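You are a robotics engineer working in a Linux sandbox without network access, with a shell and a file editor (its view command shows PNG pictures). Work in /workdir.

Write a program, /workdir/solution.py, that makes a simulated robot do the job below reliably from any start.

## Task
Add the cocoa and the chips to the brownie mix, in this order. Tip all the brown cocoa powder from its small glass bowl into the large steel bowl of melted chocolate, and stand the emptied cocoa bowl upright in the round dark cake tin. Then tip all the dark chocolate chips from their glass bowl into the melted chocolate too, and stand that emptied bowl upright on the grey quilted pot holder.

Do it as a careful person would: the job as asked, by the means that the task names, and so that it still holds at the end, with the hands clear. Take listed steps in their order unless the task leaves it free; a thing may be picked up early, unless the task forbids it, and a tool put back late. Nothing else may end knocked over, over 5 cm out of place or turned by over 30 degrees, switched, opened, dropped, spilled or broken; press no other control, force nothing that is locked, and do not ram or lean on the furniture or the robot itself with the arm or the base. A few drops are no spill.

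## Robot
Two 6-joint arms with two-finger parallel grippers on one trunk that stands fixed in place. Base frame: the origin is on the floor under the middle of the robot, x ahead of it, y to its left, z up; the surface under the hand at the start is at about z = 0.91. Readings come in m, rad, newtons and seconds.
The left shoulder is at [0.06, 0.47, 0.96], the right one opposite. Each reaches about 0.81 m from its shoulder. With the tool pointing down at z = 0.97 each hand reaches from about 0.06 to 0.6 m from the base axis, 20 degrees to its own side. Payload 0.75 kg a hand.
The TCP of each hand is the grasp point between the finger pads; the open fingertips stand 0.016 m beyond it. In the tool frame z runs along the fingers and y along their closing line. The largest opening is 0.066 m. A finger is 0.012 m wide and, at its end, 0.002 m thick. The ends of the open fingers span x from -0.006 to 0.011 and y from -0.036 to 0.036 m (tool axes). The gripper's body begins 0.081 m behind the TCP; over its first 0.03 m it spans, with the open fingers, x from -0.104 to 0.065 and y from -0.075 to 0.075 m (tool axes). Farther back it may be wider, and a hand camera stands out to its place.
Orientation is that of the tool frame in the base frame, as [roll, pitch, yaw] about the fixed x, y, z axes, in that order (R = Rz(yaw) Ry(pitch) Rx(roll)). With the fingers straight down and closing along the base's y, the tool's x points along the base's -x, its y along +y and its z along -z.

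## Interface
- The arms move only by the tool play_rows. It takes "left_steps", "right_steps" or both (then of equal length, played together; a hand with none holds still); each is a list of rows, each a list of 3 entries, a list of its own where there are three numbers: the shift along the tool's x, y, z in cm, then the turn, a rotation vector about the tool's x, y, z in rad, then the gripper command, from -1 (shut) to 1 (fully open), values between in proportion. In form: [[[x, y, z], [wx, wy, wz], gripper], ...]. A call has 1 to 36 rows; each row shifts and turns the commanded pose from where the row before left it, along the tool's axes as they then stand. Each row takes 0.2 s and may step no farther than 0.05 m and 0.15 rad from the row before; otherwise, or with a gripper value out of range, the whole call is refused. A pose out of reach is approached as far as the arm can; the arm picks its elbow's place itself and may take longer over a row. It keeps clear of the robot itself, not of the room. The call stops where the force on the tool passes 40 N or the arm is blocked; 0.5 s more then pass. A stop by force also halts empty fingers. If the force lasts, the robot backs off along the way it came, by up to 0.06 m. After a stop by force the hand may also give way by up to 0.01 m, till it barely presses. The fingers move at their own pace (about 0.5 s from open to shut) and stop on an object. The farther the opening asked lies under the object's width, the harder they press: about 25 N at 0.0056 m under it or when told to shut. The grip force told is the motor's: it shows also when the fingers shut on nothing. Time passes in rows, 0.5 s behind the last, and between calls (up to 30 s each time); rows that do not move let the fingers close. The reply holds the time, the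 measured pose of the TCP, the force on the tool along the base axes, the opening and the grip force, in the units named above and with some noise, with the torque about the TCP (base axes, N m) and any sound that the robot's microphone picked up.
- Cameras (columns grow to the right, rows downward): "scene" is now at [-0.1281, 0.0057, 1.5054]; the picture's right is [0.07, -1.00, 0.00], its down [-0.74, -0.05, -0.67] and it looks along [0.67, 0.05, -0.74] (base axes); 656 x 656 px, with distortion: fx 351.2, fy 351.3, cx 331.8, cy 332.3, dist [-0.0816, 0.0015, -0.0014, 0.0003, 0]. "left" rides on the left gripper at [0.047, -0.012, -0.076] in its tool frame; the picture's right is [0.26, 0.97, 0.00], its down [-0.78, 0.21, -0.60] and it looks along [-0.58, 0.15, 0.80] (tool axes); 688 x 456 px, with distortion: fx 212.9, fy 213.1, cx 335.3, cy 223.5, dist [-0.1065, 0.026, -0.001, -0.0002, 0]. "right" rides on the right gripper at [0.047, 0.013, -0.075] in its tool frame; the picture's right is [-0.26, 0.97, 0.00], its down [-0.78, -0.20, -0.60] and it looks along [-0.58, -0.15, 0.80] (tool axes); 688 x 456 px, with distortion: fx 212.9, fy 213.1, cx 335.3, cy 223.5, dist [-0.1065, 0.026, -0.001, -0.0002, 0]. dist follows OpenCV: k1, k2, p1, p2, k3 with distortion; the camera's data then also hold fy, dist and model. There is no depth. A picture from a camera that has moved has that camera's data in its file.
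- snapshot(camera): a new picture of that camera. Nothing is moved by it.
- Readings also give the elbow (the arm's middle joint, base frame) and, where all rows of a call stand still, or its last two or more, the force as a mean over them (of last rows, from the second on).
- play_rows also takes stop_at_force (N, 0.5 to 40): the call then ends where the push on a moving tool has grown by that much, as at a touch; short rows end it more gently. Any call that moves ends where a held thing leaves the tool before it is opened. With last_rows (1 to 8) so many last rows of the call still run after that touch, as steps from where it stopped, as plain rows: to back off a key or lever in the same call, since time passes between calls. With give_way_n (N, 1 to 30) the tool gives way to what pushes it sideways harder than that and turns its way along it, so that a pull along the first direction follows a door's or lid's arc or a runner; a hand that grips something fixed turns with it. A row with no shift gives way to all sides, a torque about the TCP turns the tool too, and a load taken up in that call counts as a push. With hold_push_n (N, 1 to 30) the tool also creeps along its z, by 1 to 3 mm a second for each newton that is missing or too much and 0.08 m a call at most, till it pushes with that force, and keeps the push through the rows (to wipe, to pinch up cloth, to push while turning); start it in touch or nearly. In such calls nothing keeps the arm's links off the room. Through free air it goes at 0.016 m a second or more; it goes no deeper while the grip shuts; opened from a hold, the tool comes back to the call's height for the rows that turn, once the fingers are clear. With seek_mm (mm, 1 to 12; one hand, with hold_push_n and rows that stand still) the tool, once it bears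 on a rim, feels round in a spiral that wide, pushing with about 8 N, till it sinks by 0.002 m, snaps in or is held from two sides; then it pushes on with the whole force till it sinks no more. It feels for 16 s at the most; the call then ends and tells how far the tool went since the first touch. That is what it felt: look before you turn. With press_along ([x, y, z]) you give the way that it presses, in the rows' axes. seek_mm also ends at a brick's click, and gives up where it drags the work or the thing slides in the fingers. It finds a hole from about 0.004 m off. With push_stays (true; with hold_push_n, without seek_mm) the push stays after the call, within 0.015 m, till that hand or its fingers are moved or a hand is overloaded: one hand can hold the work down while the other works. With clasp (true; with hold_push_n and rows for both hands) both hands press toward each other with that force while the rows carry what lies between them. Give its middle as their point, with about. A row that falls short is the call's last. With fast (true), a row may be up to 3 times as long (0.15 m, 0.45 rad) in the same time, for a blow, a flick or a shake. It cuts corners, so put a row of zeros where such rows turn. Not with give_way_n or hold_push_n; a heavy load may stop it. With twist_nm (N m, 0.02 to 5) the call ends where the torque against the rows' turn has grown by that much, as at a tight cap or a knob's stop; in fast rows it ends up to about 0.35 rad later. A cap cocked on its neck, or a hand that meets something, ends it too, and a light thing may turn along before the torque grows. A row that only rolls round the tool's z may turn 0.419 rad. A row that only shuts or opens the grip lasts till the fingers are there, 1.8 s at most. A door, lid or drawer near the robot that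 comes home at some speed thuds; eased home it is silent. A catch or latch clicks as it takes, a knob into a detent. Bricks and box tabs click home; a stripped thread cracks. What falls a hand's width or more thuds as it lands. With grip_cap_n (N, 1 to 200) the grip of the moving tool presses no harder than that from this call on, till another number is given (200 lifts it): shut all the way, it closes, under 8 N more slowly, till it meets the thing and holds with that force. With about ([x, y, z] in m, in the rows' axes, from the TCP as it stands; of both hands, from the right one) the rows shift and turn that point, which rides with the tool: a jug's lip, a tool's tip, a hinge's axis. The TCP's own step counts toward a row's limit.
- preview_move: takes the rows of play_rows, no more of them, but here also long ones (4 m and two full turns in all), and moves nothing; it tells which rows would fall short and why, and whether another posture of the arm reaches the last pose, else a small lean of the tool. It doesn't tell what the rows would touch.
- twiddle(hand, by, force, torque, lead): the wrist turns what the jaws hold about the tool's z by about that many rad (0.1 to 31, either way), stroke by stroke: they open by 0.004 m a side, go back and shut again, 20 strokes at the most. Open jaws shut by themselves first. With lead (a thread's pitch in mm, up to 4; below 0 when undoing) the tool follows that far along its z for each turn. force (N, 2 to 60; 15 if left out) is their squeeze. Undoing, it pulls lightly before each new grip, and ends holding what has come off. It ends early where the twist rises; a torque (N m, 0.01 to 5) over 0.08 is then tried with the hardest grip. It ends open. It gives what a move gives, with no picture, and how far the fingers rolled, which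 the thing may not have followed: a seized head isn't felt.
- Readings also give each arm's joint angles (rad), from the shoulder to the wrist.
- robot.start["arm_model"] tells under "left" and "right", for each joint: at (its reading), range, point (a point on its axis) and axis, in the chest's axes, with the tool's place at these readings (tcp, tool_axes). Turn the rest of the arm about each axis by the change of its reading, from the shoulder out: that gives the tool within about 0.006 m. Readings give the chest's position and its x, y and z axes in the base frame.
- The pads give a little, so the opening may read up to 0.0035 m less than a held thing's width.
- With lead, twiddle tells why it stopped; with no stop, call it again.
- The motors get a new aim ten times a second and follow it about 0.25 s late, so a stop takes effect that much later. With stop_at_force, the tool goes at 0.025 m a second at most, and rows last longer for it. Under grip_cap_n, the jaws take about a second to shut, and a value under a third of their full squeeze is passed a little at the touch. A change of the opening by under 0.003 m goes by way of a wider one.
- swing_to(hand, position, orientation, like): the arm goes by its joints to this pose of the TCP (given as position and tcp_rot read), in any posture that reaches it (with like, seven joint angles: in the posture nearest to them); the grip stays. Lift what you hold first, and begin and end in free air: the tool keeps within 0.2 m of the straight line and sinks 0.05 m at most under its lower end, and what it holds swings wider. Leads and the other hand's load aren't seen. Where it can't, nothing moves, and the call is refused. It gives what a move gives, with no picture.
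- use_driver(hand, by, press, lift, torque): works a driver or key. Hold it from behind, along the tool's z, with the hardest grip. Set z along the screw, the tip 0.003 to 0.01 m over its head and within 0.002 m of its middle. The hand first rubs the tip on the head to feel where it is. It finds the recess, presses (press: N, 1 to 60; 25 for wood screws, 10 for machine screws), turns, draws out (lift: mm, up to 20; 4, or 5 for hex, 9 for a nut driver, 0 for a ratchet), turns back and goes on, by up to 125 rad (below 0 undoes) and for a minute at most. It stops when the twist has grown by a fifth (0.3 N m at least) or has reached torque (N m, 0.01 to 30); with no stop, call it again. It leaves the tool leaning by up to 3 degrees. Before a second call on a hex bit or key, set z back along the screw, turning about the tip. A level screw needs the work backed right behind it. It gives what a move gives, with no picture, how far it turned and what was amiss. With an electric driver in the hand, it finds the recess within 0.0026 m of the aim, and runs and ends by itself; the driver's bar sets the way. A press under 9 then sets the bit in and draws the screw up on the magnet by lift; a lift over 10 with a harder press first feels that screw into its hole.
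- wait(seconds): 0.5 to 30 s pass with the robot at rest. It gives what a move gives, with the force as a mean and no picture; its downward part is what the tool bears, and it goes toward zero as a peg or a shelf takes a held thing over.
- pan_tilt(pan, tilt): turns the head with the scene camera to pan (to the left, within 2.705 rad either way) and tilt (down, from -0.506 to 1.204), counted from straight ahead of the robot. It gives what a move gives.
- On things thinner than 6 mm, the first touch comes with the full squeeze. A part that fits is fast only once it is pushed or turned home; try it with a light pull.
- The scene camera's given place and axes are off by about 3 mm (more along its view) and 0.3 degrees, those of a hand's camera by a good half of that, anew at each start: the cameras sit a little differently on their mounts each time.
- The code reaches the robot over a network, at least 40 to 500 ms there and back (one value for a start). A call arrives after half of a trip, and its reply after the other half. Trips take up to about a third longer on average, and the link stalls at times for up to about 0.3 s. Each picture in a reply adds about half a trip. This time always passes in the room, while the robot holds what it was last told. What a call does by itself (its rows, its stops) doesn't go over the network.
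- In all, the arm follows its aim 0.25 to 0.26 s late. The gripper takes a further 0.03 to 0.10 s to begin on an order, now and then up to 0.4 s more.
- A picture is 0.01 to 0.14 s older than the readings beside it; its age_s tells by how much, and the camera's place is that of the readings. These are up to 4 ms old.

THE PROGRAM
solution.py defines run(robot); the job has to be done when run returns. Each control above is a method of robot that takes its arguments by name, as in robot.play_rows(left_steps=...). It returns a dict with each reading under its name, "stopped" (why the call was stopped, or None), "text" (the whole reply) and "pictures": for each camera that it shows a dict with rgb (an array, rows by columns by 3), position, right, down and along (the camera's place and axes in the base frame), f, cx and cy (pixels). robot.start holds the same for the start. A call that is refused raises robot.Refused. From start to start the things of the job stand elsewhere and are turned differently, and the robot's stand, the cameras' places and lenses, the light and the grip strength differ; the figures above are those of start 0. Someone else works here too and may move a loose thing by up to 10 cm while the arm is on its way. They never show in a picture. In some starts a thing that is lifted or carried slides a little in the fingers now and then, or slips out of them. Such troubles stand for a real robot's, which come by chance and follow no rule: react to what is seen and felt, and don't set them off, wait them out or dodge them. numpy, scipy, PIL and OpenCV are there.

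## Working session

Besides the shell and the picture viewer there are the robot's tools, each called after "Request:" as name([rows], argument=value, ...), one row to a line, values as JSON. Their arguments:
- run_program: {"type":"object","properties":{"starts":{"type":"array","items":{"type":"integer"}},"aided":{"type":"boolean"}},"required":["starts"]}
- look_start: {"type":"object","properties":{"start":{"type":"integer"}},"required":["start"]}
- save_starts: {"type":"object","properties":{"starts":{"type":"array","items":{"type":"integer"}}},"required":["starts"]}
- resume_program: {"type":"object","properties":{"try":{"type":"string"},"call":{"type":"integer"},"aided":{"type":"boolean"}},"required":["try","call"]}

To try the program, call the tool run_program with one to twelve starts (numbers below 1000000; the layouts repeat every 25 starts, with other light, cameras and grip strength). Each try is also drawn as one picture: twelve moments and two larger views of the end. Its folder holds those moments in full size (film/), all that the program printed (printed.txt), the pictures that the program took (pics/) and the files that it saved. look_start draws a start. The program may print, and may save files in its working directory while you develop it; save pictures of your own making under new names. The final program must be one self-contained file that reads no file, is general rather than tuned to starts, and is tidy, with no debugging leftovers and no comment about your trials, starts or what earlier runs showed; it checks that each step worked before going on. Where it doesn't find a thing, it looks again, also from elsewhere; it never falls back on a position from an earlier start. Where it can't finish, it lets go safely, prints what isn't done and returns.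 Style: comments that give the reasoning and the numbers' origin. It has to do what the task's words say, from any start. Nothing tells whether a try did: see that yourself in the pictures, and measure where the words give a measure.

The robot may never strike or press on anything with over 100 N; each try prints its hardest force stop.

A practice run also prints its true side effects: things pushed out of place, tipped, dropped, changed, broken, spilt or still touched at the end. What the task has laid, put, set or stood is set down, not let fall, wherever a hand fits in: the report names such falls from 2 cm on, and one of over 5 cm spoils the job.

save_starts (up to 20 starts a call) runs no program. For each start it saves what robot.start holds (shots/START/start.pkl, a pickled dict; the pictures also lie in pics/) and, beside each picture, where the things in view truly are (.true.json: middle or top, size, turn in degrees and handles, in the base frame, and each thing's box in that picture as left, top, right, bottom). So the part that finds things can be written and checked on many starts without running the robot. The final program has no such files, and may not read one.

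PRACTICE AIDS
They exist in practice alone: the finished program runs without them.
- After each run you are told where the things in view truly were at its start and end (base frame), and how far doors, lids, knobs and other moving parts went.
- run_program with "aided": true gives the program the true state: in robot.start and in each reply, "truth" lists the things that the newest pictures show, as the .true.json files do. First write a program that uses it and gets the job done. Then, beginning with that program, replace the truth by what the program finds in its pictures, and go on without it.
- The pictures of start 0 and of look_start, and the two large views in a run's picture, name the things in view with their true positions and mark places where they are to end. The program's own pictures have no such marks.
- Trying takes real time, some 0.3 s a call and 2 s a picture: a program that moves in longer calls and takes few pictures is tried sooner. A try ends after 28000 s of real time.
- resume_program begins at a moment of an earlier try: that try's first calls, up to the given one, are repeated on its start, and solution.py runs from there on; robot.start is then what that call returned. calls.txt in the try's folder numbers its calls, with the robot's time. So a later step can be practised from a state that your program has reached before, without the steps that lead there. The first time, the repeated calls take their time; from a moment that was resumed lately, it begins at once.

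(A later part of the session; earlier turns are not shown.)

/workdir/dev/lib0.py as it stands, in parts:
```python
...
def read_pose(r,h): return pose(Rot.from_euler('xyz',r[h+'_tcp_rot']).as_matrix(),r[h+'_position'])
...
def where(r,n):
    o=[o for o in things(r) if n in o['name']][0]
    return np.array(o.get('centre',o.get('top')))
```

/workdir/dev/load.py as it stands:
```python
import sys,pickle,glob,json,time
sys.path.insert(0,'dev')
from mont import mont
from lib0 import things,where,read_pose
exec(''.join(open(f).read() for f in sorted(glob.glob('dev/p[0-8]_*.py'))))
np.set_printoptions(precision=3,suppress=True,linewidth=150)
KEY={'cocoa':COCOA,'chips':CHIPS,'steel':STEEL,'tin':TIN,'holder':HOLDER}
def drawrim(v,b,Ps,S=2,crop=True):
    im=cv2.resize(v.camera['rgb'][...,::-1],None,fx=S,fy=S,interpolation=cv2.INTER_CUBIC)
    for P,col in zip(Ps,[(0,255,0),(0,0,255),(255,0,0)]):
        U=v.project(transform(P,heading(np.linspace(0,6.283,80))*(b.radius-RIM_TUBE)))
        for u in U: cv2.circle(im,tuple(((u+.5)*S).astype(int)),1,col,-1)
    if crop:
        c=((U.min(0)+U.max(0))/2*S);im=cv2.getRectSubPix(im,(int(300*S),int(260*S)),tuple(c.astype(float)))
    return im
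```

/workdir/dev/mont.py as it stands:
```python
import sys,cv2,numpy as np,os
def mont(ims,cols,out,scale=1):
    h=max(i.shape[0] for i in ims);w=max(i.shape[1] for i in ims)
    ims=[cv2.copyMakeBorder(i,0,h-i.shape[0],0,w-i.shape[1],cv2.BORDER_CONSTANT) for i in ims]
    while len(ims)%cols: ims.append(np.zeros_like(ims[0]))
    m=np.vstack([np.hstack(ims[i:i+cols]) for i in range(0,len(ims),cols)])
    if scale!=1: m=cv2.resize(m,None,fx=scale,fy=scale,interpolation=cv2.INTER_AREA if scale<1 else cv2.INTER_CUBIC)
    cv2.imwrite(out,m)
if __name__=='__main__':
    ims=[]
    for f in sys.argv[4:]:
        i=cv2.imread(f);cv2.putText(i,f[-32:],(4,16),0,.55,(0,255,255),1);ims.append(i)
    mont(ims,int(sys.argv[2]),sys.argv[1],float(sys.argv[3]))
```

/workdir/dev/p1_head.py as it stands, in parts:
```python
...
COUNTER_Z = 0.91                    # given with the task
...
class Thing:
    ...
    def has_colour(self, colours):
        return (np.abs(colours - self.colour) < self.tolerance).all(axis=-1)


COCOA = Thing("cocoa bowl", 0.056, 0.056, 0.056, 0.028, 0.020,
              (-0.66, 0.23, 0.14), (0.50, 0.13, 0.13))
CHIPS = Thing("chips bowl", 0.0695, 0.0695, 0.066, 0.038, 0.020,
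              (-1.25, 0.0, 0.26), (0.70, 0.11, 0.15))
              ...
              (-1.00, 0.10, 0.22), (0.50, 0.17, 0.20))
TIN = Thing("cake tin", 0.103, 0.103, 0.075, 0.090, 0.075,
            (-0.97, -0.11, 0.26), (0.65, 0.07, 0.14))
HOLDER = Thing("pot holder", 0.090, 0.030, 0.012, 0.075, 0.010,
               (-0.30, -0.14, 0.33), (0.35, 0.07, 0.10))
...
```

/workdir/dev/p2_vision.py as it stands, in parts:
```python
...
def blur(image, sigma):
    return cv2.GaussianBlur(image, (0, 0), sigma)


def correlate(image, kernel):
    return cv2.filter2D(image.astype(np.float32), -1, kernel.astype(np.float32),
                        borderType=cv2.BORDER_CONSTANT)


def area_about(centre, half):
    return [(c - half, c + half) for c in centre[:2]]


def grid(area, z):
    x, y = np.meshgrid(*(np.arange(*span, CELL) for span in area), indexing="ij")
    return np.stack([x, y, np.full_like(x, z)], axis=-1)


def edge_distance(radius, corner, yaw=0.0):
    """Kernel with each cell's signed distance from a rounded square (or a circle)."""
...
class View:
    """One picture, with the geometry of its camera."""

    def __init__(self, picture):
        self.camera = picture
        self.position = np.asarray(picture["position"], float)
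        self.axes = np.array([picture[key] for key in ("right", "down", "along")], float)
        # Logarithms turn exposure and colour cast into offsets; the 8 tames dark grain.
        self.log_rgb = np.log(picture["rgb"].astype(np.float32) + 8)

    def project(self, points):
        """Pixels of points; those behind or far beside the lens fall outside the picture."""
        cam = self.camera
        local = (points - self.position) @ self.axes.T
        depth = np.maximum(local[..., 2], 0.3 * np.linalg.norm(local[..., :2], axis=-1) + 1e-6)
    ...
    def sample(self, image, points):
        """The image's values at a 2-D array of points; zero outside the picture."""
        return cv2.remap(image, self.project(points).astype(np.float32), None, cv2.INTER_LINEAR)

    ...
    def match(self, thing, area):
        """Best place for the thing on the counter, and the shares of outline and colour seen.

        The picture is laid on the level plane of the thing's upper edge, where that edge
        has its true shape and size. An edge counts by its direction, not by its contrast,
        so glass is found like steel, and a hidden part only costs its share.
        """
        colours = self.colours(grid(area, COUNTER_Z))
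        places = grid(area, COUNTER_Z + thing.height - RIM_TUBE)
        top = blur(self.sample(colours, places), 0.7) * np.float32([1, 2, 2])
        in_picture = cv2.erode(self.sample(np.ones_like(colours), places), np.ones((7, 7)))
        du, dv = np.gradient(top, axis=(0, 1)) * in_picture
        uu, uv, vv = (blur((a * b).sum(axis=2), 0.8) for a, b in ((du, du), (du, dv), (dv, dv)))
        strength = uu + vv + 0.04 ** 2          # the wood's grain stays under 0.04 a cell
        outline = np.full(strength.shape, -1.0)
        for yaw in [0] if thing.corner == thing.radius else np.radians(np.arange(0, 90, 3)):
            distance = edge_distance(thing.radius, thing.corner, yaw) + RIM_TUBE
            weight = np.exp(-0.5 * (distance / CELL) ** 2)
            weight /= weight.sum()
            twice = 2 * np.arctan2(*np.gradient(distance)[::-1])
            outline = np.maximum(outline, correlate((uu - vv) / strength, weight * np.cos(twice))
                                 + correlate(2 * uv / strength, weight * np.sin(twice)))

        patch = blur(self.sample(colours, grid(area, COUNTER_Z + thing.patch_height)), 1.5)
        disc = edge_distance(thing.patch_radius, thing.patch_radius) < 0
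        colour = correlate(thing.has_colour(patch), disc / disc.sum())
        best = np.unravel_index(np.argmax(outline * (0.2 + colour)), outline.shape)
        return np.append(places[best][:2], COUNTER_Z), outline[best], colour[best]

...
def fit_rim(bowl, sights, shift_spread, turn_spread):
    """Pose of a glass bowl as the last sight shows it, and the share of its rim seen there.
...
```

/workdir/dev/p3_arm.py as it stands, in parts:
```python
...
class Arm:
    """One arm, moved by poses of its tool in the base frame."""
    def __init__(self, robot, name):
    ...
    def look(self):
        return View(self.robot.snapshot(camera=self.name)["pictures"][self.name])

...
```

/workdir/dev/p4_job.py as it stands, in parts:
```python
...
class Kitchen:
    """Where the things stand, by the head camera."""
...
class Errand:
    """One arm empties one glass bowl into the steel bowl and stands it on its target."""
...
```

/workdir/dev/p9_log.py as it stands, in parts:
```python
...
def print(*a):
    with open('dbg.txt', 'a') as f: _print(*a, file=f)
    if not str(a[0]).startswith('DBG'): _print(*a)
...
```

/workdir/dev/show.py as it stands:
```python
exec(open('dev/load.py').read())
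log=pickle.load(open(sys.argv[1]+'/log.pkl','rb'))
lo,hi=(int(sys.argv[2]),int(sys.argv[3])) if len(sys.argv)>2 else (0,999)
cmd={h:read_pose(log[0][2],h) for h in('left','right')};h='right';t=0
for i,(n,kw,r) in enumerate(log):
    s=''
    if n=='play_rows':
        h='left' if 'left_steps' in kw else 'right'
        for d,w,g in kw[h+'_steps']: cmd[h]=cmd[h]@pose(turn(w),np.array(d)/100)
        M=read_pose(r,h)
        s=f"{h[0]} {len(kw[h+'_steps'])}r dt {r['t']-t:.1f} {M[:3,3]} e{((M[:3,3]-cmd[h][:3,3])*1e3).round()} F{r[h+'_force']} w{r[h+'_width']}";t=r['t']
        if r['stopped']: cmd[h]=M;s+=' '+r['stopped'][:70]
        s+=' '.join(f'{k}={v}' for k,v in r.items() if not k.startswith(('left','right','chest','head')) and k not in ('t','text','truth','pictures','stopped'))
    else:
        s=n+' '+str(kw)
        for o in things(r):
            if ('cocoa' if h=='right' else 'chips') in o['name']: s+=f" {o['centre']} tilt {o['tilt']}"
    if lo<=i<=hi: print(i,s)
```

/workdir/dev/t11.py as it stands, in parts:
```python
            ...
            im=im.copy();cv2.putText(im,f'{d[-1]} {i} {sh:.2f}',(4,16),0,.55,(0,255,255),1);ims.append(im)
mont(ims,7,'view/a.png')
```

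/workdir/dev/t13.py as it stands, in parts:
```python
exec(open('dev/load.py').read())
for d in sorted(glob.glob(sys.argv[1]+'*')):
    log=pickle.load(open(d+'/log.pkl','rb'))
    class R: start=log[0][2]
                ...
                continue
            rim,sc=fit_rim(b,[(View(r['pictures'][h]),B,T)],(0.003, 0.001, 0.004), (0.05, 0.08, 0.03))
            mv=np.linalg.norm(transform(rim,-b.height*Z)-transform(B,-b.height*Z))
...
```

View /workdir/runs/018_start26/film.png

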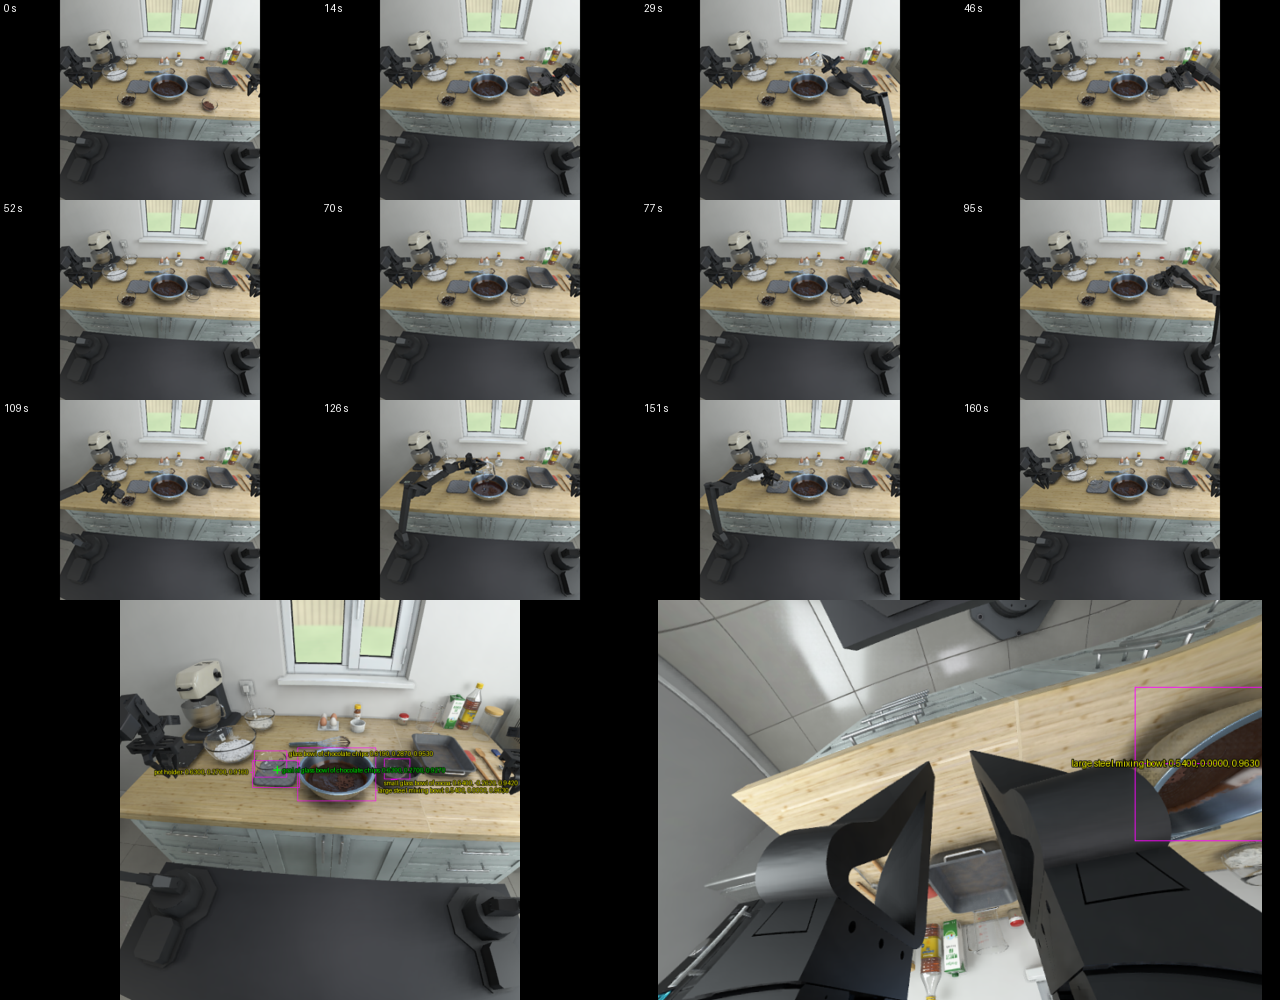

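```bash
cd /workdir; cat dev/t13.py; cat dev/lib0.py | head -60; cat > dev/t20.py <<'E'
exec(open('dev/load.py').read())
log=pickle.load(open(sys.argv[1]+'/log.pkl','rb'))
ims=[]
for i in map(int,sys.argv[2:]):
    n,kw,r=log[i]
    im=list(r['pictures'].values())[0]['rgb'][...,::-1].copy()
    cv2.putText(im,str(i),(5,25),0,.9,(0,255,255),2)
    ims.append(cv2.resize(im,(688,456)))
while len(ims)%2: ims.append(ims[0]*0)
cv2.imwrite('view/a.png',np.vstack([np.hstack(ims[i:i+2]) for i in range(0,len(ims),2)]))
E
python3 dev/t20.py runs/018_start26 10 22 24 26; python3 - <<'E'
import pickle
log=pickle.load(open('/workdir/runs/018_start26/log.pkl','rb'))
for i in (27,39): print(log[i][2]['stopped'], {k:v for k,v in log[i][2].items() if 'sound' in k or 'heard' in k}); print(log[i][2]['text'][-300:])
E
```

```text
exec(open('dev/load.py').read())
for d in sorted(glob.glob(sys.argv[1]+'*')):
    log=pickle.load(open(d+'/log.pkl','rb'))
    class R: start=log[0][2]
    k=Kitchen(R);s=d[-7:]
    for i,(n,kw,r) in enumerate(log):
        if n=='play_rows':
            h='left' if 'left_steps' in kw else 'right';last=r;lkw=kw
        elif n=='snapshot' and kw['camera']!='scene' and .001<last[h+'_width']<.006:
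            b=COCOA if h=='right' else CHIPS
            e=Errand(k,Arm(R,h),b,TIN,0);T=read_pose(last,h);B=T@np.linalg.inv(e.pinch)
            if B[2,2]<.9: continue
            if 'stop_at_force' in lkw:
                o=[o for o in things(r) if b.name[:5] in o['name']]
                if o: s+=f" [z {o[0]['centre'][2]} t{o[0]['tilt']}]"
                continue
            rim,sc=fit_rim(b,[(View(r['pictures'][h]),B,T)],(0.003, 0.001, 0.004), (0.05, 0.08, 0.03))
            mv=np.linalg.norm(transform(rim,-b.height*Z)-transform(B,-b.height*Z))
            s+=' | %s %.2f m%2.0f d%3.0f'%(h[0],sc,mv*1e3,-(np.linalg.inv(rim)@T)[2,3]*1e3)
    print(s)
import numpy as np, cv2, pickle, time
from scipy.spatial.transform import Rotation as Rot
UP=np.array([0,0,1.])
def unit(v): return v/np.linalg.norm(v)
def heading(a): return np.array([np.cos(a),np.sin(a),0.])
def rot(axis,a): return Rot.from_rotvec(np.asarray(axis)*a).as_matrix()
def pose(R,p):
    T=np.eye(4);T[:3,:3]=R;T[:3,3]=p;return T
def read_pose(r,h): return pose(Rot.from_euler('xyz',r[h+'_tcp_rot']).as_matrix(),r[h+'_position'])
def grip_frame(az,lean,sgn):
    g=heading(az)
    z=-UP*np.cos(lean)-g*np.sin(lean)
    x=sgn*np.cross(UP,g)
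    return np.column_stack([x,np.cross(z,x),z])
class Arm:
    def __init__(s,robot,h,log):
        s.robot=robot;s.h=h;s.cmd=read_pose(robot.start,h);s.grip=1.;s.r=robot.start;s.log=log
    def rows(s,Ts,step=.03,turn=.12,grip=None):
        rows=[];cur=s.cmd
        for T in Ts:
            dp=T[:3,3]-cur[:3,3];w=Rot.from_matrix(cur[:3,:3].T@T[:3,:3]).as_rotvec()
            n=max(1,int(np.ceil(max(np.linalg.norm(dp)/step,np.linalg.norm(w)/turn))))
            for i in range(n):
                R=cur[:3,:3]@Rot.from_rotvec(w*i/n).as_matrix()
                rows.append([(R.T@dp/n*100).tolist(),(w/n).tolist(),s.grip])
            cur=T
        return rows
    def go(s,Ts,step=.03,turn=.12,grip=None,tag='',**kw):
        if grip is not None: s.grip=grip
        if isinstance(Ts,np.ndarray): Ts=[Ts]
        rows=s.rows(Ts,step,turn)
        for i in range(0,len(rows),36):
            s.r=s.robot.play_rows(**{s.h+'_steps':rows[i:i+36]},**kw)
            if s.r['stopped']: print('STOP',s.r['text']);break
        s.cmd=Ts[-1].copy()
        s.show(tag)
        if s.r['stopped']: s.cmd=read_pose(s.r,s.h)
        return s.r
    def show(s,tag):
        r=s.r;h=s.h;M=read_pose(r,h)
        print(tag,'t',r['t'],'pos',M[:3,3].round(4),'err mm',((M[:3,3]-s.cmd[:3,3])*1e3).round(1),'deg',np.degrees(Rot.from_matrix(M[:3,:3]@s.cmd[:3,:3].T).as_rotvec()).round(1),'F',r[h+'_force'],'T',r[h+'_wrist_torque'],'w',r[h+'_width'],r[h+'_grip_force'],'q',r[h+'_joint angles'],{k:v for k,v in r.items() if not k.startswith(('left','right','chest','head')) and k not in ('t','text','truth','pictures','stopped')})
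    def snap(s,cam,tag='',names=('cocoa','chips')):
        r=s.robot.snapshot(camera=cam)
        s.log.append((tag,cam,r))
        for o in things(r):
            if any(n in o['name'] for n in names): print('   truth',cam,{k:v for k,v in o.items() if k not in('box',)})
        return r
def things(r):
    t=r.get('truth',[])
    return t['things'] if isinstance(t,dict) and 'things' in t else t
def find(r,n):
    return [o for o in things(r) if n in o['name'] and 'centre' in o][0]
def where(r,n):
    o=[o for o in things(r) if n in o['name']][0]
    return np.array(o.get('centre',o.get('top')))
stopped in row 9 (right hand): the held thing left the tool; the commanded pose is now the measured one {}
right joints allow a turn about the tool's z of: [4.538, -1.396]
chest position: [0.0, -0.0001, 0.96]
chest axes: [[1.0, 0.0, 0.0], [0.0, 1.0, 0.0], [0.0, 0.0, 1.0]]
head pan, tilt: [0.075, 0.798]
stopped in row 9 (right hand): the held thing left the tool; the commanded pose is now the measured one
stopped in row 8 (right hand): the held thing left the tool; the commanded pose is now the measured one {}
right joints allow a turn about the tool's z of: [4.538, -1.396]
chest position: [0.0, -0.0001, 0.96]
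chest axes: [[1.0, 0.0, 0.0], [0.0, 1.0, 0.0], [0.0, 0.0, 1.0]]
head pan, tilt: [0.075, 0.798]
stopped in row 8 (right hand): the held thing left the tool; the commanded pose is now the measured one
```

View /workdir/view/a.png

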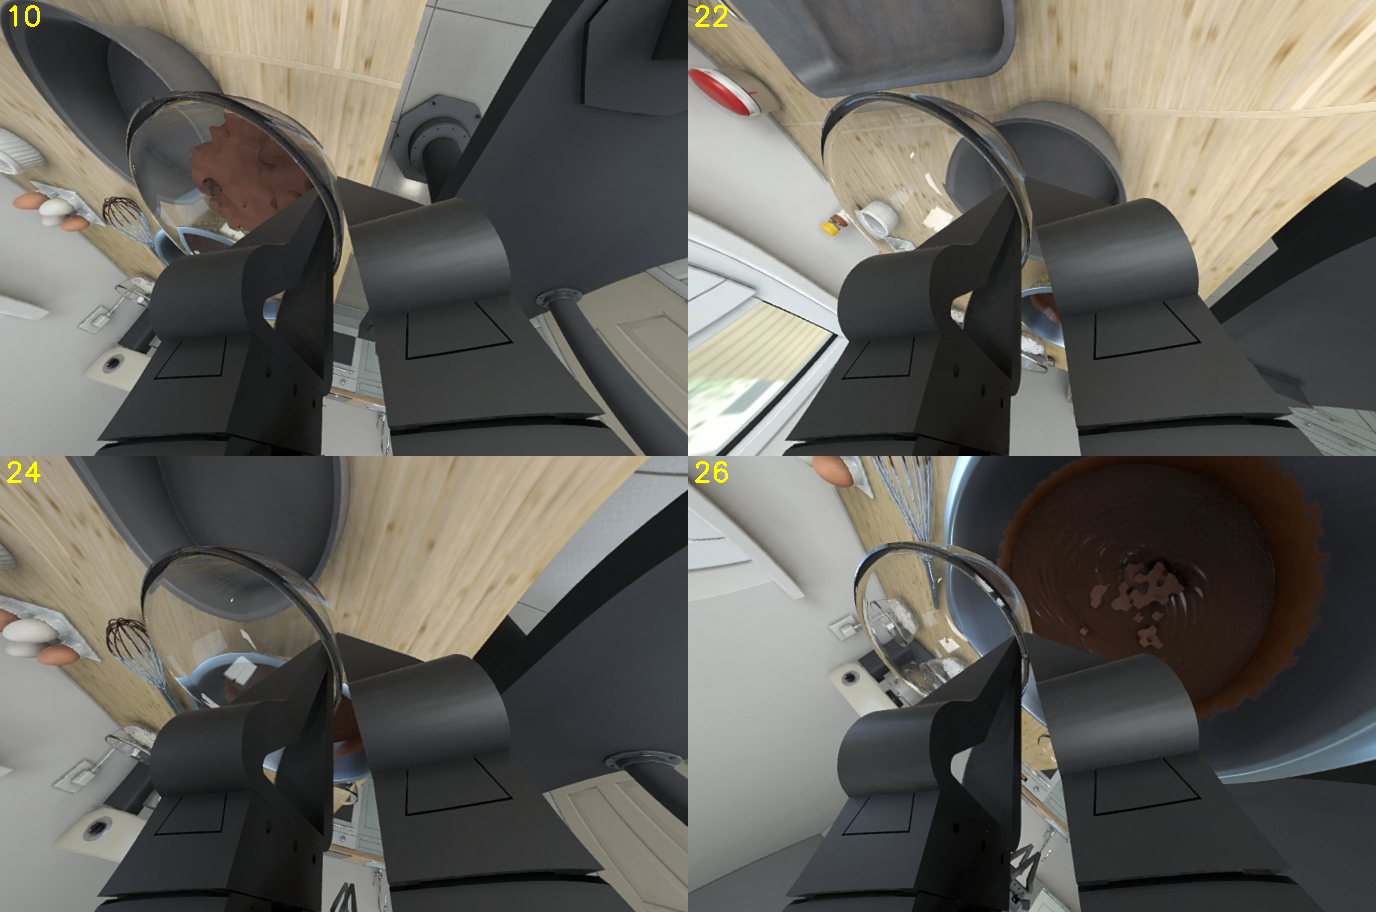

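```bash
cd /workdir; cat > dev/t21.py <<'E'
exec(open('dev/load.py').read())
for d in sorted(sum((glob.glob(a+'*') for a in sys.argv[1:]),[])):
    log=pickle.load(open(d+'/log.pkl','rb'))
    class R: start=log[0][2]
    k=Kitchen(R);s=d[-7:];ims=[]
    for i,(n,kw,r) in enumerate(log):
        if n=='play_rows':
            h='left' if 'left_steps' in kw else 'right';last=r;lkw=kw
        elif n=='snapshot' and kw['camera']!='scene' and .001<last[h+'_width']<.007:
            b=COCOA if h=='right' else CHIPS
            e=Errand(k,Arm(R,h),b,TIN,0);T=read_pose(last,h);B=T@np.linalg.inv(e.pinch)
            v=View(r['pictures'][h])
            rim,sc=fit_rim(b,[(v,B,T)],(0.003, 0.001, 0.008), (0.05, 0.08, 0.03))
            H=np.linalg.inv(rim)@T
            w=np.degrees(Rotation.from_matrix(T[:3,:3].T@rim[:3,:3]@B[:3,:3].T@T[:3,:3]).as_rotvec())
            s+=' |%s%d %.2f d%.0f (%.0f,%.0f,%.0f)'%(h[0],i,sc,-H[2,3]*1e3,*w)
            im=drawrim(v,b,[rim,B],S=1);cv2.putText(im,str(i),(5,25),0,.7,(0,255,255),2);ims.append(im)
    print(s)
while len(ims)%5: ims.append(ims[0]*0)
cv2.imwrite('view/a.png',np.vstack([np.hstack(ims[i:i+5]) for i in range(0,len(ims),5)]))
E
python3 dev/t21.py runs/007 runs/018; python3 dev/t21.py runs/018_start26 >/dev/null
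```

```text
start10 |r10 0.41 d-1 (2,-5,0) |r13 0.40 d-8 (-1,4,0) |r16 0.39 d-8 (1,3,-0) |r19 0.39 d1 (1,-3,0) |r25 0.23 d19 (0,8,-0) |l39 0.46 d11 (-0,7,0) |l42 0.40 d5 (-3,4,0) |l45 0.46 d12 (-0,8,-0) |l48 0.39 d10 (-1,8,-0) |l51 0.39 d8 (-3,8,-1)
start11 |r10 0.45 d3 (2,-2,1) |r13 0.40 d-4 (3,0,0) |r16 0.38 d5 (4,-4,2) |r19 0.40 d-1 (3,-1,1) |r22 0.27 d34 (-2,4,2) |l36 0.37 d2 (-3,4,-0) |l39 0.37 d3 (-4,-0,-2) |l42 0.52 d6 (-4,3,-2) |l45 0.33 d0 (-1,4,0) |l48 0.41 d9 (-7,-2,-1)
start12 |r10 0.44 d7 (-0,0,-1) |r13 0.43 d6 (2,1,0) |r16 0.41 d4 (4,2,-1) |r19 0.34 d3 (4,-1,0) |r22 0.35 d-2 (4,3,-2) |l36 0.38 d5 (3,6,-2) |l39 0.32 d-3 (4,-1,2) |l42 0.42 d6 (-5,4,0) |l45 0.38 d2 (-4,8,0) |l48 0.39 d6 (-0,7,-1)
start13 |r10 0.45 d3 (2,1,0) |r13 0.42 d4 (1,1,1) |r16 0.43 d5 (2,3,1) |r19 0.45 d4 (2,3,0) |r22 0.24 d-4 (2,-2,0) |l36 0.39 d5 (-1,3,0) |l39 0.43 d10 (-0,0,-3) |l42 0.48 d8 (-1,3,-2) |l45 0.38 d8 (-0,5,-1) |l48 0.41 d10 (-5,-4,-2)
start14 |r10 0.39 d6 (4,-4,0) |r13 0.43 d5 (0,0,2) |r16 0.38 d8 (1,-0,1) |r19 0.42 d3 (2,0,2) |r22 0.26 d8 (-5,-7,2) |l36 0.38 d2 (-3,5,-1) |l39 0.41 d9 (-0,2,0) |l42 0.51 d7 (-4,4,-1) |l45 0.41 d-1 (-3,5,0) |l48 0.42 d9 (-8,-5,-3)
start15 |r10 0.39 d4 (2,2,0) |r13 0.40 d9 (-2,0,0) |r16 0.41 d6 (5,-3,1) |r19 0.38 d-0 (6,-0,2) |r22 0.32 d5 (1,1,-1) |l36 0.46 d3 (-5,3,-1) |l39 0.38 d14 (-1,2,1) |l42 0.50 d0 (-7,3,-2) |l45 0.40 d2 (-2,1,-1) |l48 0.38 d1 (-3,2,0)
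start16 |r10 0.37 d3 (3,0,1) |r13 0.38 d-3 (2,4,0) |r16 0.39 d7 (5,-4,1) |r19 0.38 d3 (2,1,1) |r22 0.38 d2 (3,0,-0) |l36 0.36 d4 (3,4,-0) |l39 0.35 d0 (3,-15,-1) |l42 0.40 d7 (-3,-1,-1) |l45 0.39 d-0 (-2,3,-1) |l48 0.37 d2 (-2,2,-1)
_start4 |r10 0.39 d3 (2,2,-1) |r13 0.40 d4 (1,2,-0) |r16 0.40 d6 (-0,3,1) |r19 0.41 d4 (1,2,-1) |r22 0.34 d2 (3,0,1) |l36 0.52 d6 (-1,2,-1) |l39 0.25 d19 (-4,-2,2) |l42 0.47 d8 (-4,3,-2) |l45 0.41 d-2 (-3,5,-0) |l48 0.37 d11 (-6,-5,-2)
_start5 |r10 0.40 d9 (1,2,-0) |r13 0.47 d8 (-0,3,-0) |r16 0.44 d7 (8,-3,-0) |r19 0.43 d7 (1,2,-1) |r22 0.21 d2 (1,-3,-0) |l36 0.44 d6 (-2,2,-1) |l39 0.44 d7 (-2,-0,1) |l42 0.52 d8 (-4,2,0) |l45 0.41 d3 (-3,4,-1) |l48 0.43 d7 (-4,0,-0)
_start7 |r10 0.45 d6 (1,2,1) |r13 0.38 d6 (-1,1,0) |r16 0.45 d5 (2,-1,1) |r19 0.46 d2 (2,2,-0) |r25 0.36 d8 (3,7,1) |l39 0.46 d1 (-2,2,-0) |l42 0.40 d4 (-3,3,-0) |l45 0.55 d5 (-5,2,0) |l48 0.44 d2 (-7,-2,-3) |l54 0.46 d-1 (-6,3,-2)
_start8 |r10 0.41 d7 (0,1,0) |r13 0.47 d5 (1,2,-1) |r16 0.44 d6 (9,-3,2) |r19 0.36 d2 (5,2,-1) |r22 0.24 d-2 (2,-1,-2) |l47 0.43 d7 (-2,2,-1) |l50 0.38 d7 (-3,-0,0) |l53 0.44 d9 (-3,2,-0) |l56 0.36 d4 (-5,1,-0) |l59 0.41 d2 (-8,0,-1)
_start9 |r10 0.41 d4 (2,1,0) |r13 0.49 d6 (-0,1,1) |r16 0.41 d3 (3,2,2) |r19 0.37 d1 (5,-1,-0) |r22 0.36 d-1 (8,-0,1) |l36 0.42 d5 (-1,2,-1) |l39 0.42 d9 (-2,-1,-1) |l42 0.40 d-2 (2,-1,1) |l45 0.40 d4 (-4,10,-0) |l48 0.43 d4 (-7,-2,-0)
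start25 |r10 0.39 d3 (2,1,-0) |r18 0.44 d5 (2,1,1) |r22 0.39 d7 (-0,1,2) |r24 0.39 d3 (2,1,1) |r28 0.39 d2 (4,-0,1) |r32 0.37 d2 (5,-1,2) |l46 0.50 d7 (-4,-0,0) |l54 0.45 d4 (-3,4,-1) |l58 0.39 d-2 (-6,4,-2) |l60 0.45 d0 (-6,2,-2) |l62 0.50 d1 (-5,3,-1) |l66 0.47 d3 (-5,2,-0)
start26 |r10 0.45 d6 (1,-2,1) |r18 0.42 d2 (0,4,1) |r22 0.34 d3 (4,-4,1) |r24 0.40 d-7 (5,-0,1) |r26 0.42 d-16 (4,-9,1) |r52 0.45 d4 (5,-5,1) |r54 0.46 d4 (2,0,1) |r58 0.36 d-5 (3,1,-1) |l72 0.39 d2 (-1,3,-2) |l80 0.47 d7 (-3,5,0) |l84 0.44 d-4 (-4,8,-3) |l88 0.44 d-2 (-4,7,-2) |l92 0.39 d3 (-6,-1,-1)
start27 |r10 0.41 d4 (1,1,1) |r18 0.39 d4 (2,1,1) |r22 0.42 d2 (2,2,1) |r24 0.43 d2 (2,2,0) |r30 0.36 d2 (3,-0,-0) |l44 0.47 d6 (-1,3,-3) |l52 0.46 d6 (-2,5,-2) |l56 0.46 d4 (-2,3,-2) |l58 0.38 d1 (1,8,-1) |l62 0.41 d6 (-5,-2,-1)
start32 |r10 0.42 d7 (1,2,1) |r18 0.52 d6 (-1,3,-2) |r22 0.47 d3 (2,2,-1) |r28 0.24 d-2 (1,-3,0) |l42 0.49 d3 (-3,2,-3) |l50 0.49 d7 (-3,1,-1) |l54 0.42 d1 (-6,2,-2) |l59 0.39 d3 (-1,6,-2)
start33 |r10 0.41 d5 (-0,0,0) |r18 0.44 d1 (4,-1,1) |r22 0.46 d2 (2,1,2) |r30 0.44 d1 (4,-1,0) |r34 0.46 d1 (2,1,0) |r38 0.25 d-4 (1,-4,1) |l52 0.46 d6 (-2,0,-1) |l60 0.41 d4 (-1,5,-0) |l64 0.36 d0 (-0,6,-2) |l72 0.41 d4 (-1,5,0) |l76 0.35 d0 (-1,6,-2) |l80 0.39 d0 (-9,-0,-1)
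start34 |r10 0.41 d2 (2,2,1) |r18 0.46 d1 (5,-0,2) |r22 0.42 d2 (2,2,2) |r26 0.35 d-3 (7,0,-0) |l40 0.39 d6 (2,5,-1) |l48 0.35 d7 (-0,6,-2) |l52 0.38 d5 (1,6,-2) |l56 0.41 d6 (-3,2,-1) |l71 0.40 d-0 (-3,3,-2) |l73 0.38 d0 (0,3,-1) |l77 0.38 d-2 (-1,4,-1)
start35 |r10 0.36 d2 (5,-2,0) |r18 0.36 d5 (3,2,2) |r22 0.45 d9 (2,6,2) |r28 0.34 d9 (3,5,1) |l42 0.46 d7 (-0,5,0) |l48 0.39 d2 (-3,8,0)
```

View /workdir/view/a.png

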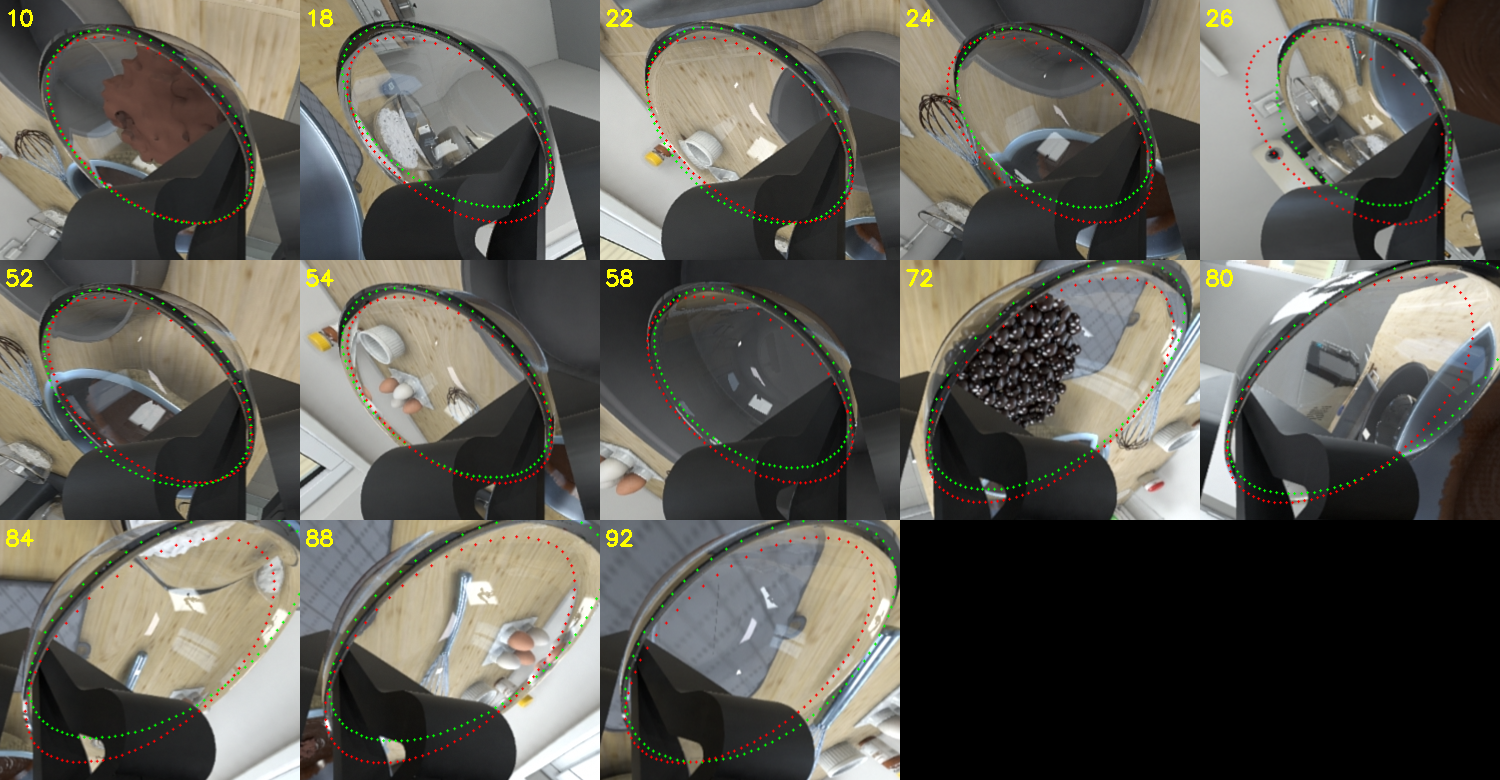

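```bash
cd /workdir; python3 - <<'E'
p='dev/p2_vision.py';s=open(p).read()
s=s.replace('''    def __init__(self, picture):
        self.camera = picture
''','''    def __init__(self, picture, on_hand=False):
        self.camera = picture
''')
s=s.replace('''astype(np.float32) + 8)
''','''astype(np.float32) + 8)
        self.unhidden = np.ones(self.log_rgb.shape[:2], np.float32)
        if on_hand:     # the fingers, as dark as the cake tin, fill the lower middle
            rows, columns = self.unhidden.shape
            self.unhidden[int(0.45 * rows):, columns // 5:-columns // 5] = 0
''')
s=s.replace('''        in_picture = cv2.erode(self.sample(np.ones_like(colours), places), np.ones((7, 7)))
        du, dv = np.gradient(top, axis=(0, 1)) * in_picture
''','''        shown = cv2.erode(self.sample(self.unhidden, places), np.ones((7, 7)))
        du, dv = np.gradient(top, axis=(0, 1)) * shown[..., None]
''')
s=s.replace('''        patch = blur(self.sample(colours, grid(area, COUNTER_Z + thing.patch_height)), 1.5)
        disc = edge_distance(thing.patch_radius, thing.patch_radius) < 0
        colour = correlate(thing.has_colour(patch), disc / disc.sum())
''','''        level = grid(area, COUNTER_Z + thing.patch_height)
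        alike = thing.has_colour(blur(self.sample(colours, level), 1.5))
        disc = edge_distance(thing.patch_radius, thing.patch_radius) < 0
        colour = correlate(alike * self.sample(self.unhidden, level), disc / disc.sum())
''')
open(p,'w').write(s)
p='dev/p3_arm.py';s=open(p).read()
s=s.replace('''["pictures"][self.name])''','''["pictures"][self.name], on_hand=True)''')
open(p,'w').write(s)
E
cat > dev/t22.py <<'E'
exec(open('dev/load.py').read())
for d in sorted(sum((glob.glob(a+'*') for a in sys.argv[1:]),[])):
    log=pickle.load(open(d+'/log.pkl','rb'))
    s=d[-7:];poured=set();
    for i,(n,kw,r) in enumerate(log):
        if n=='play_rows':
            h='left' if 'left_steps' in kw else 'right';last=r;lkw=kw
            if read_pose(r,h)[2,2]>0: poured.add(h)
        elif n=='snapshot' and kw['camera']!='scene':
            T=read_pose(last,h);w=last[h+'_width']
            if T[2,2]>-.5 or h not in poured or (w<.007 and T[2,3]<1.04) or w>.03: continue
            t=TIN if h=='right' else HOLDER
            p=where(log[0][2],'cake tin' if h=='right' else 'pot holder')
            s+=' |%s%d%s'%(h[0],i,'H' if w<.007 else 'S')
            for m in (0,1):
                q,o,c=View(r['pictures'][h],m).match(t,area_about(T[:3,3]+[.05,0,0],.26))
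                s+=' %.0f %.2f %.2f;'%(np.hypot(*(q-p)[:2])*1e3,o,c)
    print(s.replace(' 0.',' .'))
E
python3 dev/t22.py runs/007 runs/018 runs/016_start28
```

```text
start10 |r19H 9 .45 .94; 9 .46 .91; |r28S 12 .42 .99; 11 .39 .89; |l48H 14 .34 .77; 14 .34 .77; |l54S 25 .46 .97; 5 .44 .94;
start11 |r19H 11 .42 .89; 11 .45 .86; |r25S 10 .43 .95; 11 .42 .85; |l45H 18 .44 .83; 18 .44 .83; |l51S 18 .54 .94; 18 .52 .95;
start12 |r19H 9 .44 .90; 3 .47 .86; |r25S 5 .49 .99; 2 .45 .86; |l45H 24 .56 .92; 24 .56 .92; |l51S 27 .64 .95; 27 .56 .95;
start13 |r19H 8 .37 .91; 8 .44 .91; |r25S 8 .48 1.00; 10 .47 .92; |l45H 16 .42 .79; 16 .42 .79; |l51S 14 .59 .92; 14 .55 .93;
start14 |r19H 17 .35 .90; 17 .40 .90; |r25S 15 .44 .94; 16 .43 .89; |l45H 14 .40 .79; 14 .40 .79; |l51S 16 .48 .92; 14 .48 .92;
start15 |r19H 4 .39 .91; 6 .42 .82; |r25S 7 .44 .99; 3 .42 .83; |l45H 20 .52 .82; 20 .52 .82; |l51S 20 .54 .91; 18 .55 .92;
start16 |r19H 11 .44 .89; 11 .48 .80; |r25S 9 .48 .98; 5 .44 .83; |l45H 22 .57 .85; 22 .57 .85; |l51S 25 .64 .95; 26 .58 .95;
_start4 |r19H 10 .47 .89; 10 .51 .81; |r25S 9 .49 1.00; 7 .44 .84; |l45H 13 .43 .81; 13 .43 .81; |l51S 10 .57 .90; 8 .51 .91;
_start5 |r19H 7 .43 .88; 7 .46 .83; |r25S 8 .52 .99; 6 .48 .81; |l45H 22 .68 .92; 22 .68 .92; |l51S 22 .63 .93; 22 .59 .94;
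_start7 |r19H 11 .38 .88; 13 .38 .86; |r28S 3 .52 .98; 2 .45 .90; |l48H 9 .63 1.00; 9 .63 1.00; |l57S 10 .66 .91; 10 .63 .92;
_start8 |r19H 11 .39 .93; 7 .43 .90; |r25S 6 .50 .99; 4 .46 .89; |l56H 16 .54 .80; 16 .54 .80; |l62S 14 .66 .93; 14 .59 .93;
_start9 |r19H 18 .42 .92; 18 .46 .88; |r25S 20 .46 .98; 18 .44 .85; |l45H 25 .48 .86; 25 .48 .86; |l51S 25 .61 .94; 25 .56 .95;
start28 |r20H 12 .47 .77; 12 .46 .77; |r22H 18 .42 .90; 18 .44 .81; |r29S 21 .46 .99; 15 .43 .86; |l50H 8 .44 .60; 8 .44 .60; |l52H 19 .62 .82; 19 .62 .82; |l59S 17 .67 .92; 18 .60 .92;
start25 |r22H 285 .33 .94; 9 .35 .81; |r24H 475 .23 .84; 431 .13 .58; |r28H 2 .40 .92; 15 .38 .88; |r35S 7 .56 .99; 7 .53 .88; |l58H 63 .47 .82; 21 .45 .84; |l60H 12 .56 .97; 12 .56 .97; |l62H 11 .50 .88; 11 .50 .88; |l69S 13 .59 .93; 13 .59 .93;
start26 |r22H 99 .23 .90; 12 .27 .40; |r24H 6 .30 .63; 6 .30 .63; |r26H 383 .40 .00; 261 .37 .00; |r52H 386 .28 .97; 11 .25 .56; |r54H 5 .38 .91; 14 .37 .88; |r61S 6 .54 1.00; 13 .44 .86; |l84H 111 .34 .38; 24 .31 .37; |l88H 19 .63 .95; 19 .63 .95; |l95S 16 .63 .92; 17 .57 .92;
start27 |r22H 5 .42 .98; 5 .33 .88; |r24H 7 .49 .91; 7 .51 .80; |r33S 5 .46 .99; 2 .43 .86; |l56H 17 .65 .98; 14 .65 .98; |l58H 14 .42 .74; 14 .43 .74; |l65S 13 .63 .92; 13 .56 .92;
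start32 |r22H 6 .38 .94; 6 .37 .90; |r31S 6 .58 .98; 5 .50 .77; |l54H 10 .74 1.00; 10 .74 1.00; |l62S 11 .63 .90; 12 .59 .91;
start33 |r22H 5 .41 .90; 5 .44 .88; |r34H 5 .39 .89; 7 .43 .86; |r41S 6 .49 .98; 4 .45 .84; |l64H 16 .56 .85; 16 .56 .85; |l76H 16 .56 .85; 16 .56 .85; |l83S 14 .66 .93; 15 .59 .94;
start34 |r22H 18 .44 .91; 18 .47 .88; |r29S 20 .43 .99; 15 .41 .90; |l52H 22 .48 .83; 22 .48 .83; |l59S 27 .59 .98; 27 .56 .98; |l71H 51 .48 .94; 41 .43 .92; |l73H 21 .51 .84; 21 .51 .84; |l80S 20 .55 .94; 22 .53 .94;
start35 |r22H 12 .38 .89; 12 .38 .86; |r31S 18 .44 1.00; 18 .41 .84;
```

```bash
cd /workdir; python3 dev/show.py runs/018_start35 20 32 | cut -c1-110; grep -v spot runs/018_start35/dbg.txt | head -14;  python3 dev/t20.py runs/018_start35 22 28 31 42;  grep touch runs/018*/dbg.txt | cut -c6-45 | tr '\n' ' '
```

```text
20 r 25r dt 5.6 [ 0.326 -0.011  1.095] e[  7.   5. -28.] F[5.2, 6.8, -4.2] w0.0029real=18
21 r 9r dt 2.4 [ 0.486 -0.273  1.093] e[  5.   2. -19.] F[20.8, 10.7, 8.3] w0.0029real=10
22 snapshot {'camera': 'right'} [0.533, -0.253, 1.086] tilt 3
23 r 8r dt 2.7 [ 0.485 -0.287  0.99 ] e[ 1.  0. -6.] F[10.4, 4.2, 3.5] w0.0029real=6
24 r 16r dt 2.1 [ 0.482 -0.288  0.972] e[-2. -1. 37.] F[-12.6, -5.0, -7.7] w0.0029 stopped in row 8 (right han
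25 r 3r dt 1.2 [ 0.486 -0.287  0.97 ] e[2. 1. 7.] F[5.7, 3.1, 5.2] w0.0029real=3
26 r 8r dt 2.6 [ 0.488 -0.285  0.948] e[ 4.  2. 12.] F[-5.5, -1.4, -3.1] w0.0029 stopped in row 8 (right hand)
27 r 4r dt 1.3 [ 0.486 -0.287  0.949] e[ 2.  1. 13.] F[-12.2, -4.2, -4.2] w0.0029 stopped in row 3 (right hand
28 snapshot {'camera': 'right'} [0.533, -0.267, 0.944] tilt 4
29 r 3r dt 1.6 [ 0.487 -0.287  0.95 ] e[ 1. -0.  2.] F[-7.7, -3.3, -2.5] w0.0218real=4
30 r 8r dt 2.2 [ 0.475 -0.292  1.072] e[  1.   0. -14.] F[-1.2, -0.6, -9.9] w0.0218real=5
31 snapshot {'camera': 'right'} [0.534, -0.27, 0.942] tilt 0
32 r 14r dt 3.7 [ 0.304 -0.468  1.159] e[4. 2. 2.] F[11.0, 1.2, 7.6] w0.0218real=8
mode {'trouble': 1}
DBG above [ 0.298 -0.262  0.91 ] 0.4982616901397705 0.9441708 -136.23457686205464
DBG fit1 [ 0.296 -0.266  0.963] [-0.219  0.143] 0.4264293
DBG fit2 [ 0.292 -0.259  0.957] [1.951 1.922] 0.50281334
DBG hold 0.36 slide 7 depth 2
DBG hold 0.43 slide 10 depth 10
DBG target [ 0.528 -0.254  0.91 ] [ 0.522 -0.27   0.91 ] 0.3757823705673218 0.8899039 -155.2000153976512
DBG touch 9 stopped in row 8 (
DBG touch -14 stopped in row 8 (
DBG touch -14 stopped in row 3 (
DBG stands [ 0.527 -0.278  0.91 ] 0.6280329823493958 [ 0.517 -0.272  0.91 ]
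DBG above [0.302 0.244 0.91 ] 0.5684038400650024 0.73866665 139.06488324308364
DBG fit1 [0.3   0.243 0.975] [-0.227 -0.826] 0.4230331
DBG fit2 [0.298 0.249 0.977] [0.299 3.799] 0.4845706
018_start25/dbg.txt:DBG touch -4 stopped 018_start25/dbg.txt:DBG touch -4 stopped 018_start25/dbg.txt:DBG touch -7 stopped 018_start25/dbg.txt:DBG touch -7 stopped 018_start26/dbg.txt:DBG touch 4 stopped  018_start26/dbg.txt:DBG touch 4 stopped  018_start26/dbg.txt:DBG touch -5 stopped 018_start26/dbg.txt:DBG touch -5 stopped 018_start27/dbg.txt:DBG touch 30 stopped 018_start27/dbg.txt:DBG touch -6 stopped 018_start27/dbg.txt:DBG touch -5 stopped 018_start27/dbg.txt:DBG touch -8 stopped 018_start27/dbg.txt:DBG touch -8 stopped 018_start32/dbg.txt:DBG touch 34 stopped 018_start32/dbg.txt:DBG touch -6 stopped 018_start32/dbg.txt:DBG touch -6 stopped 018_start32/dbg.txt:DBG touch 27 stopped 018_start32/dbg.txt:DBG touch -7 stopped 018_start33/dbg.txt:DBG touch -4 stopped 018_start33/dbg.txt:DBG touch -4 stopped 018_start33/dbg.txt:DBG touch -10 stoppe 018_start33/dbg.txt:DBG touch -9 stopped 018_start34/dbg.txt:DBG touch 0 stopped  018_start34/dbg.txt:DBG touch -1 stopped 018_start34/dbg.txt:DBG touch 5 stopped  018_start34/dbg.txt:DBG touch 6 stopped  018_start34/dbg.txt:DBG touch -1 stopped 018_start34/dbg.txt:DBG touch 0 stopped  018_start35/dbg.txt:DBG touch 9 stopped  018_start35/dbg.txt:DBG touch -14 stoppe 018_start35/dbg.txt:DBG touch -14 stoppe 018_start35/dbg.txt:DBG touch 3 stopped  018_start35/dbg.txt:DBG touch 3 stopped  
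```

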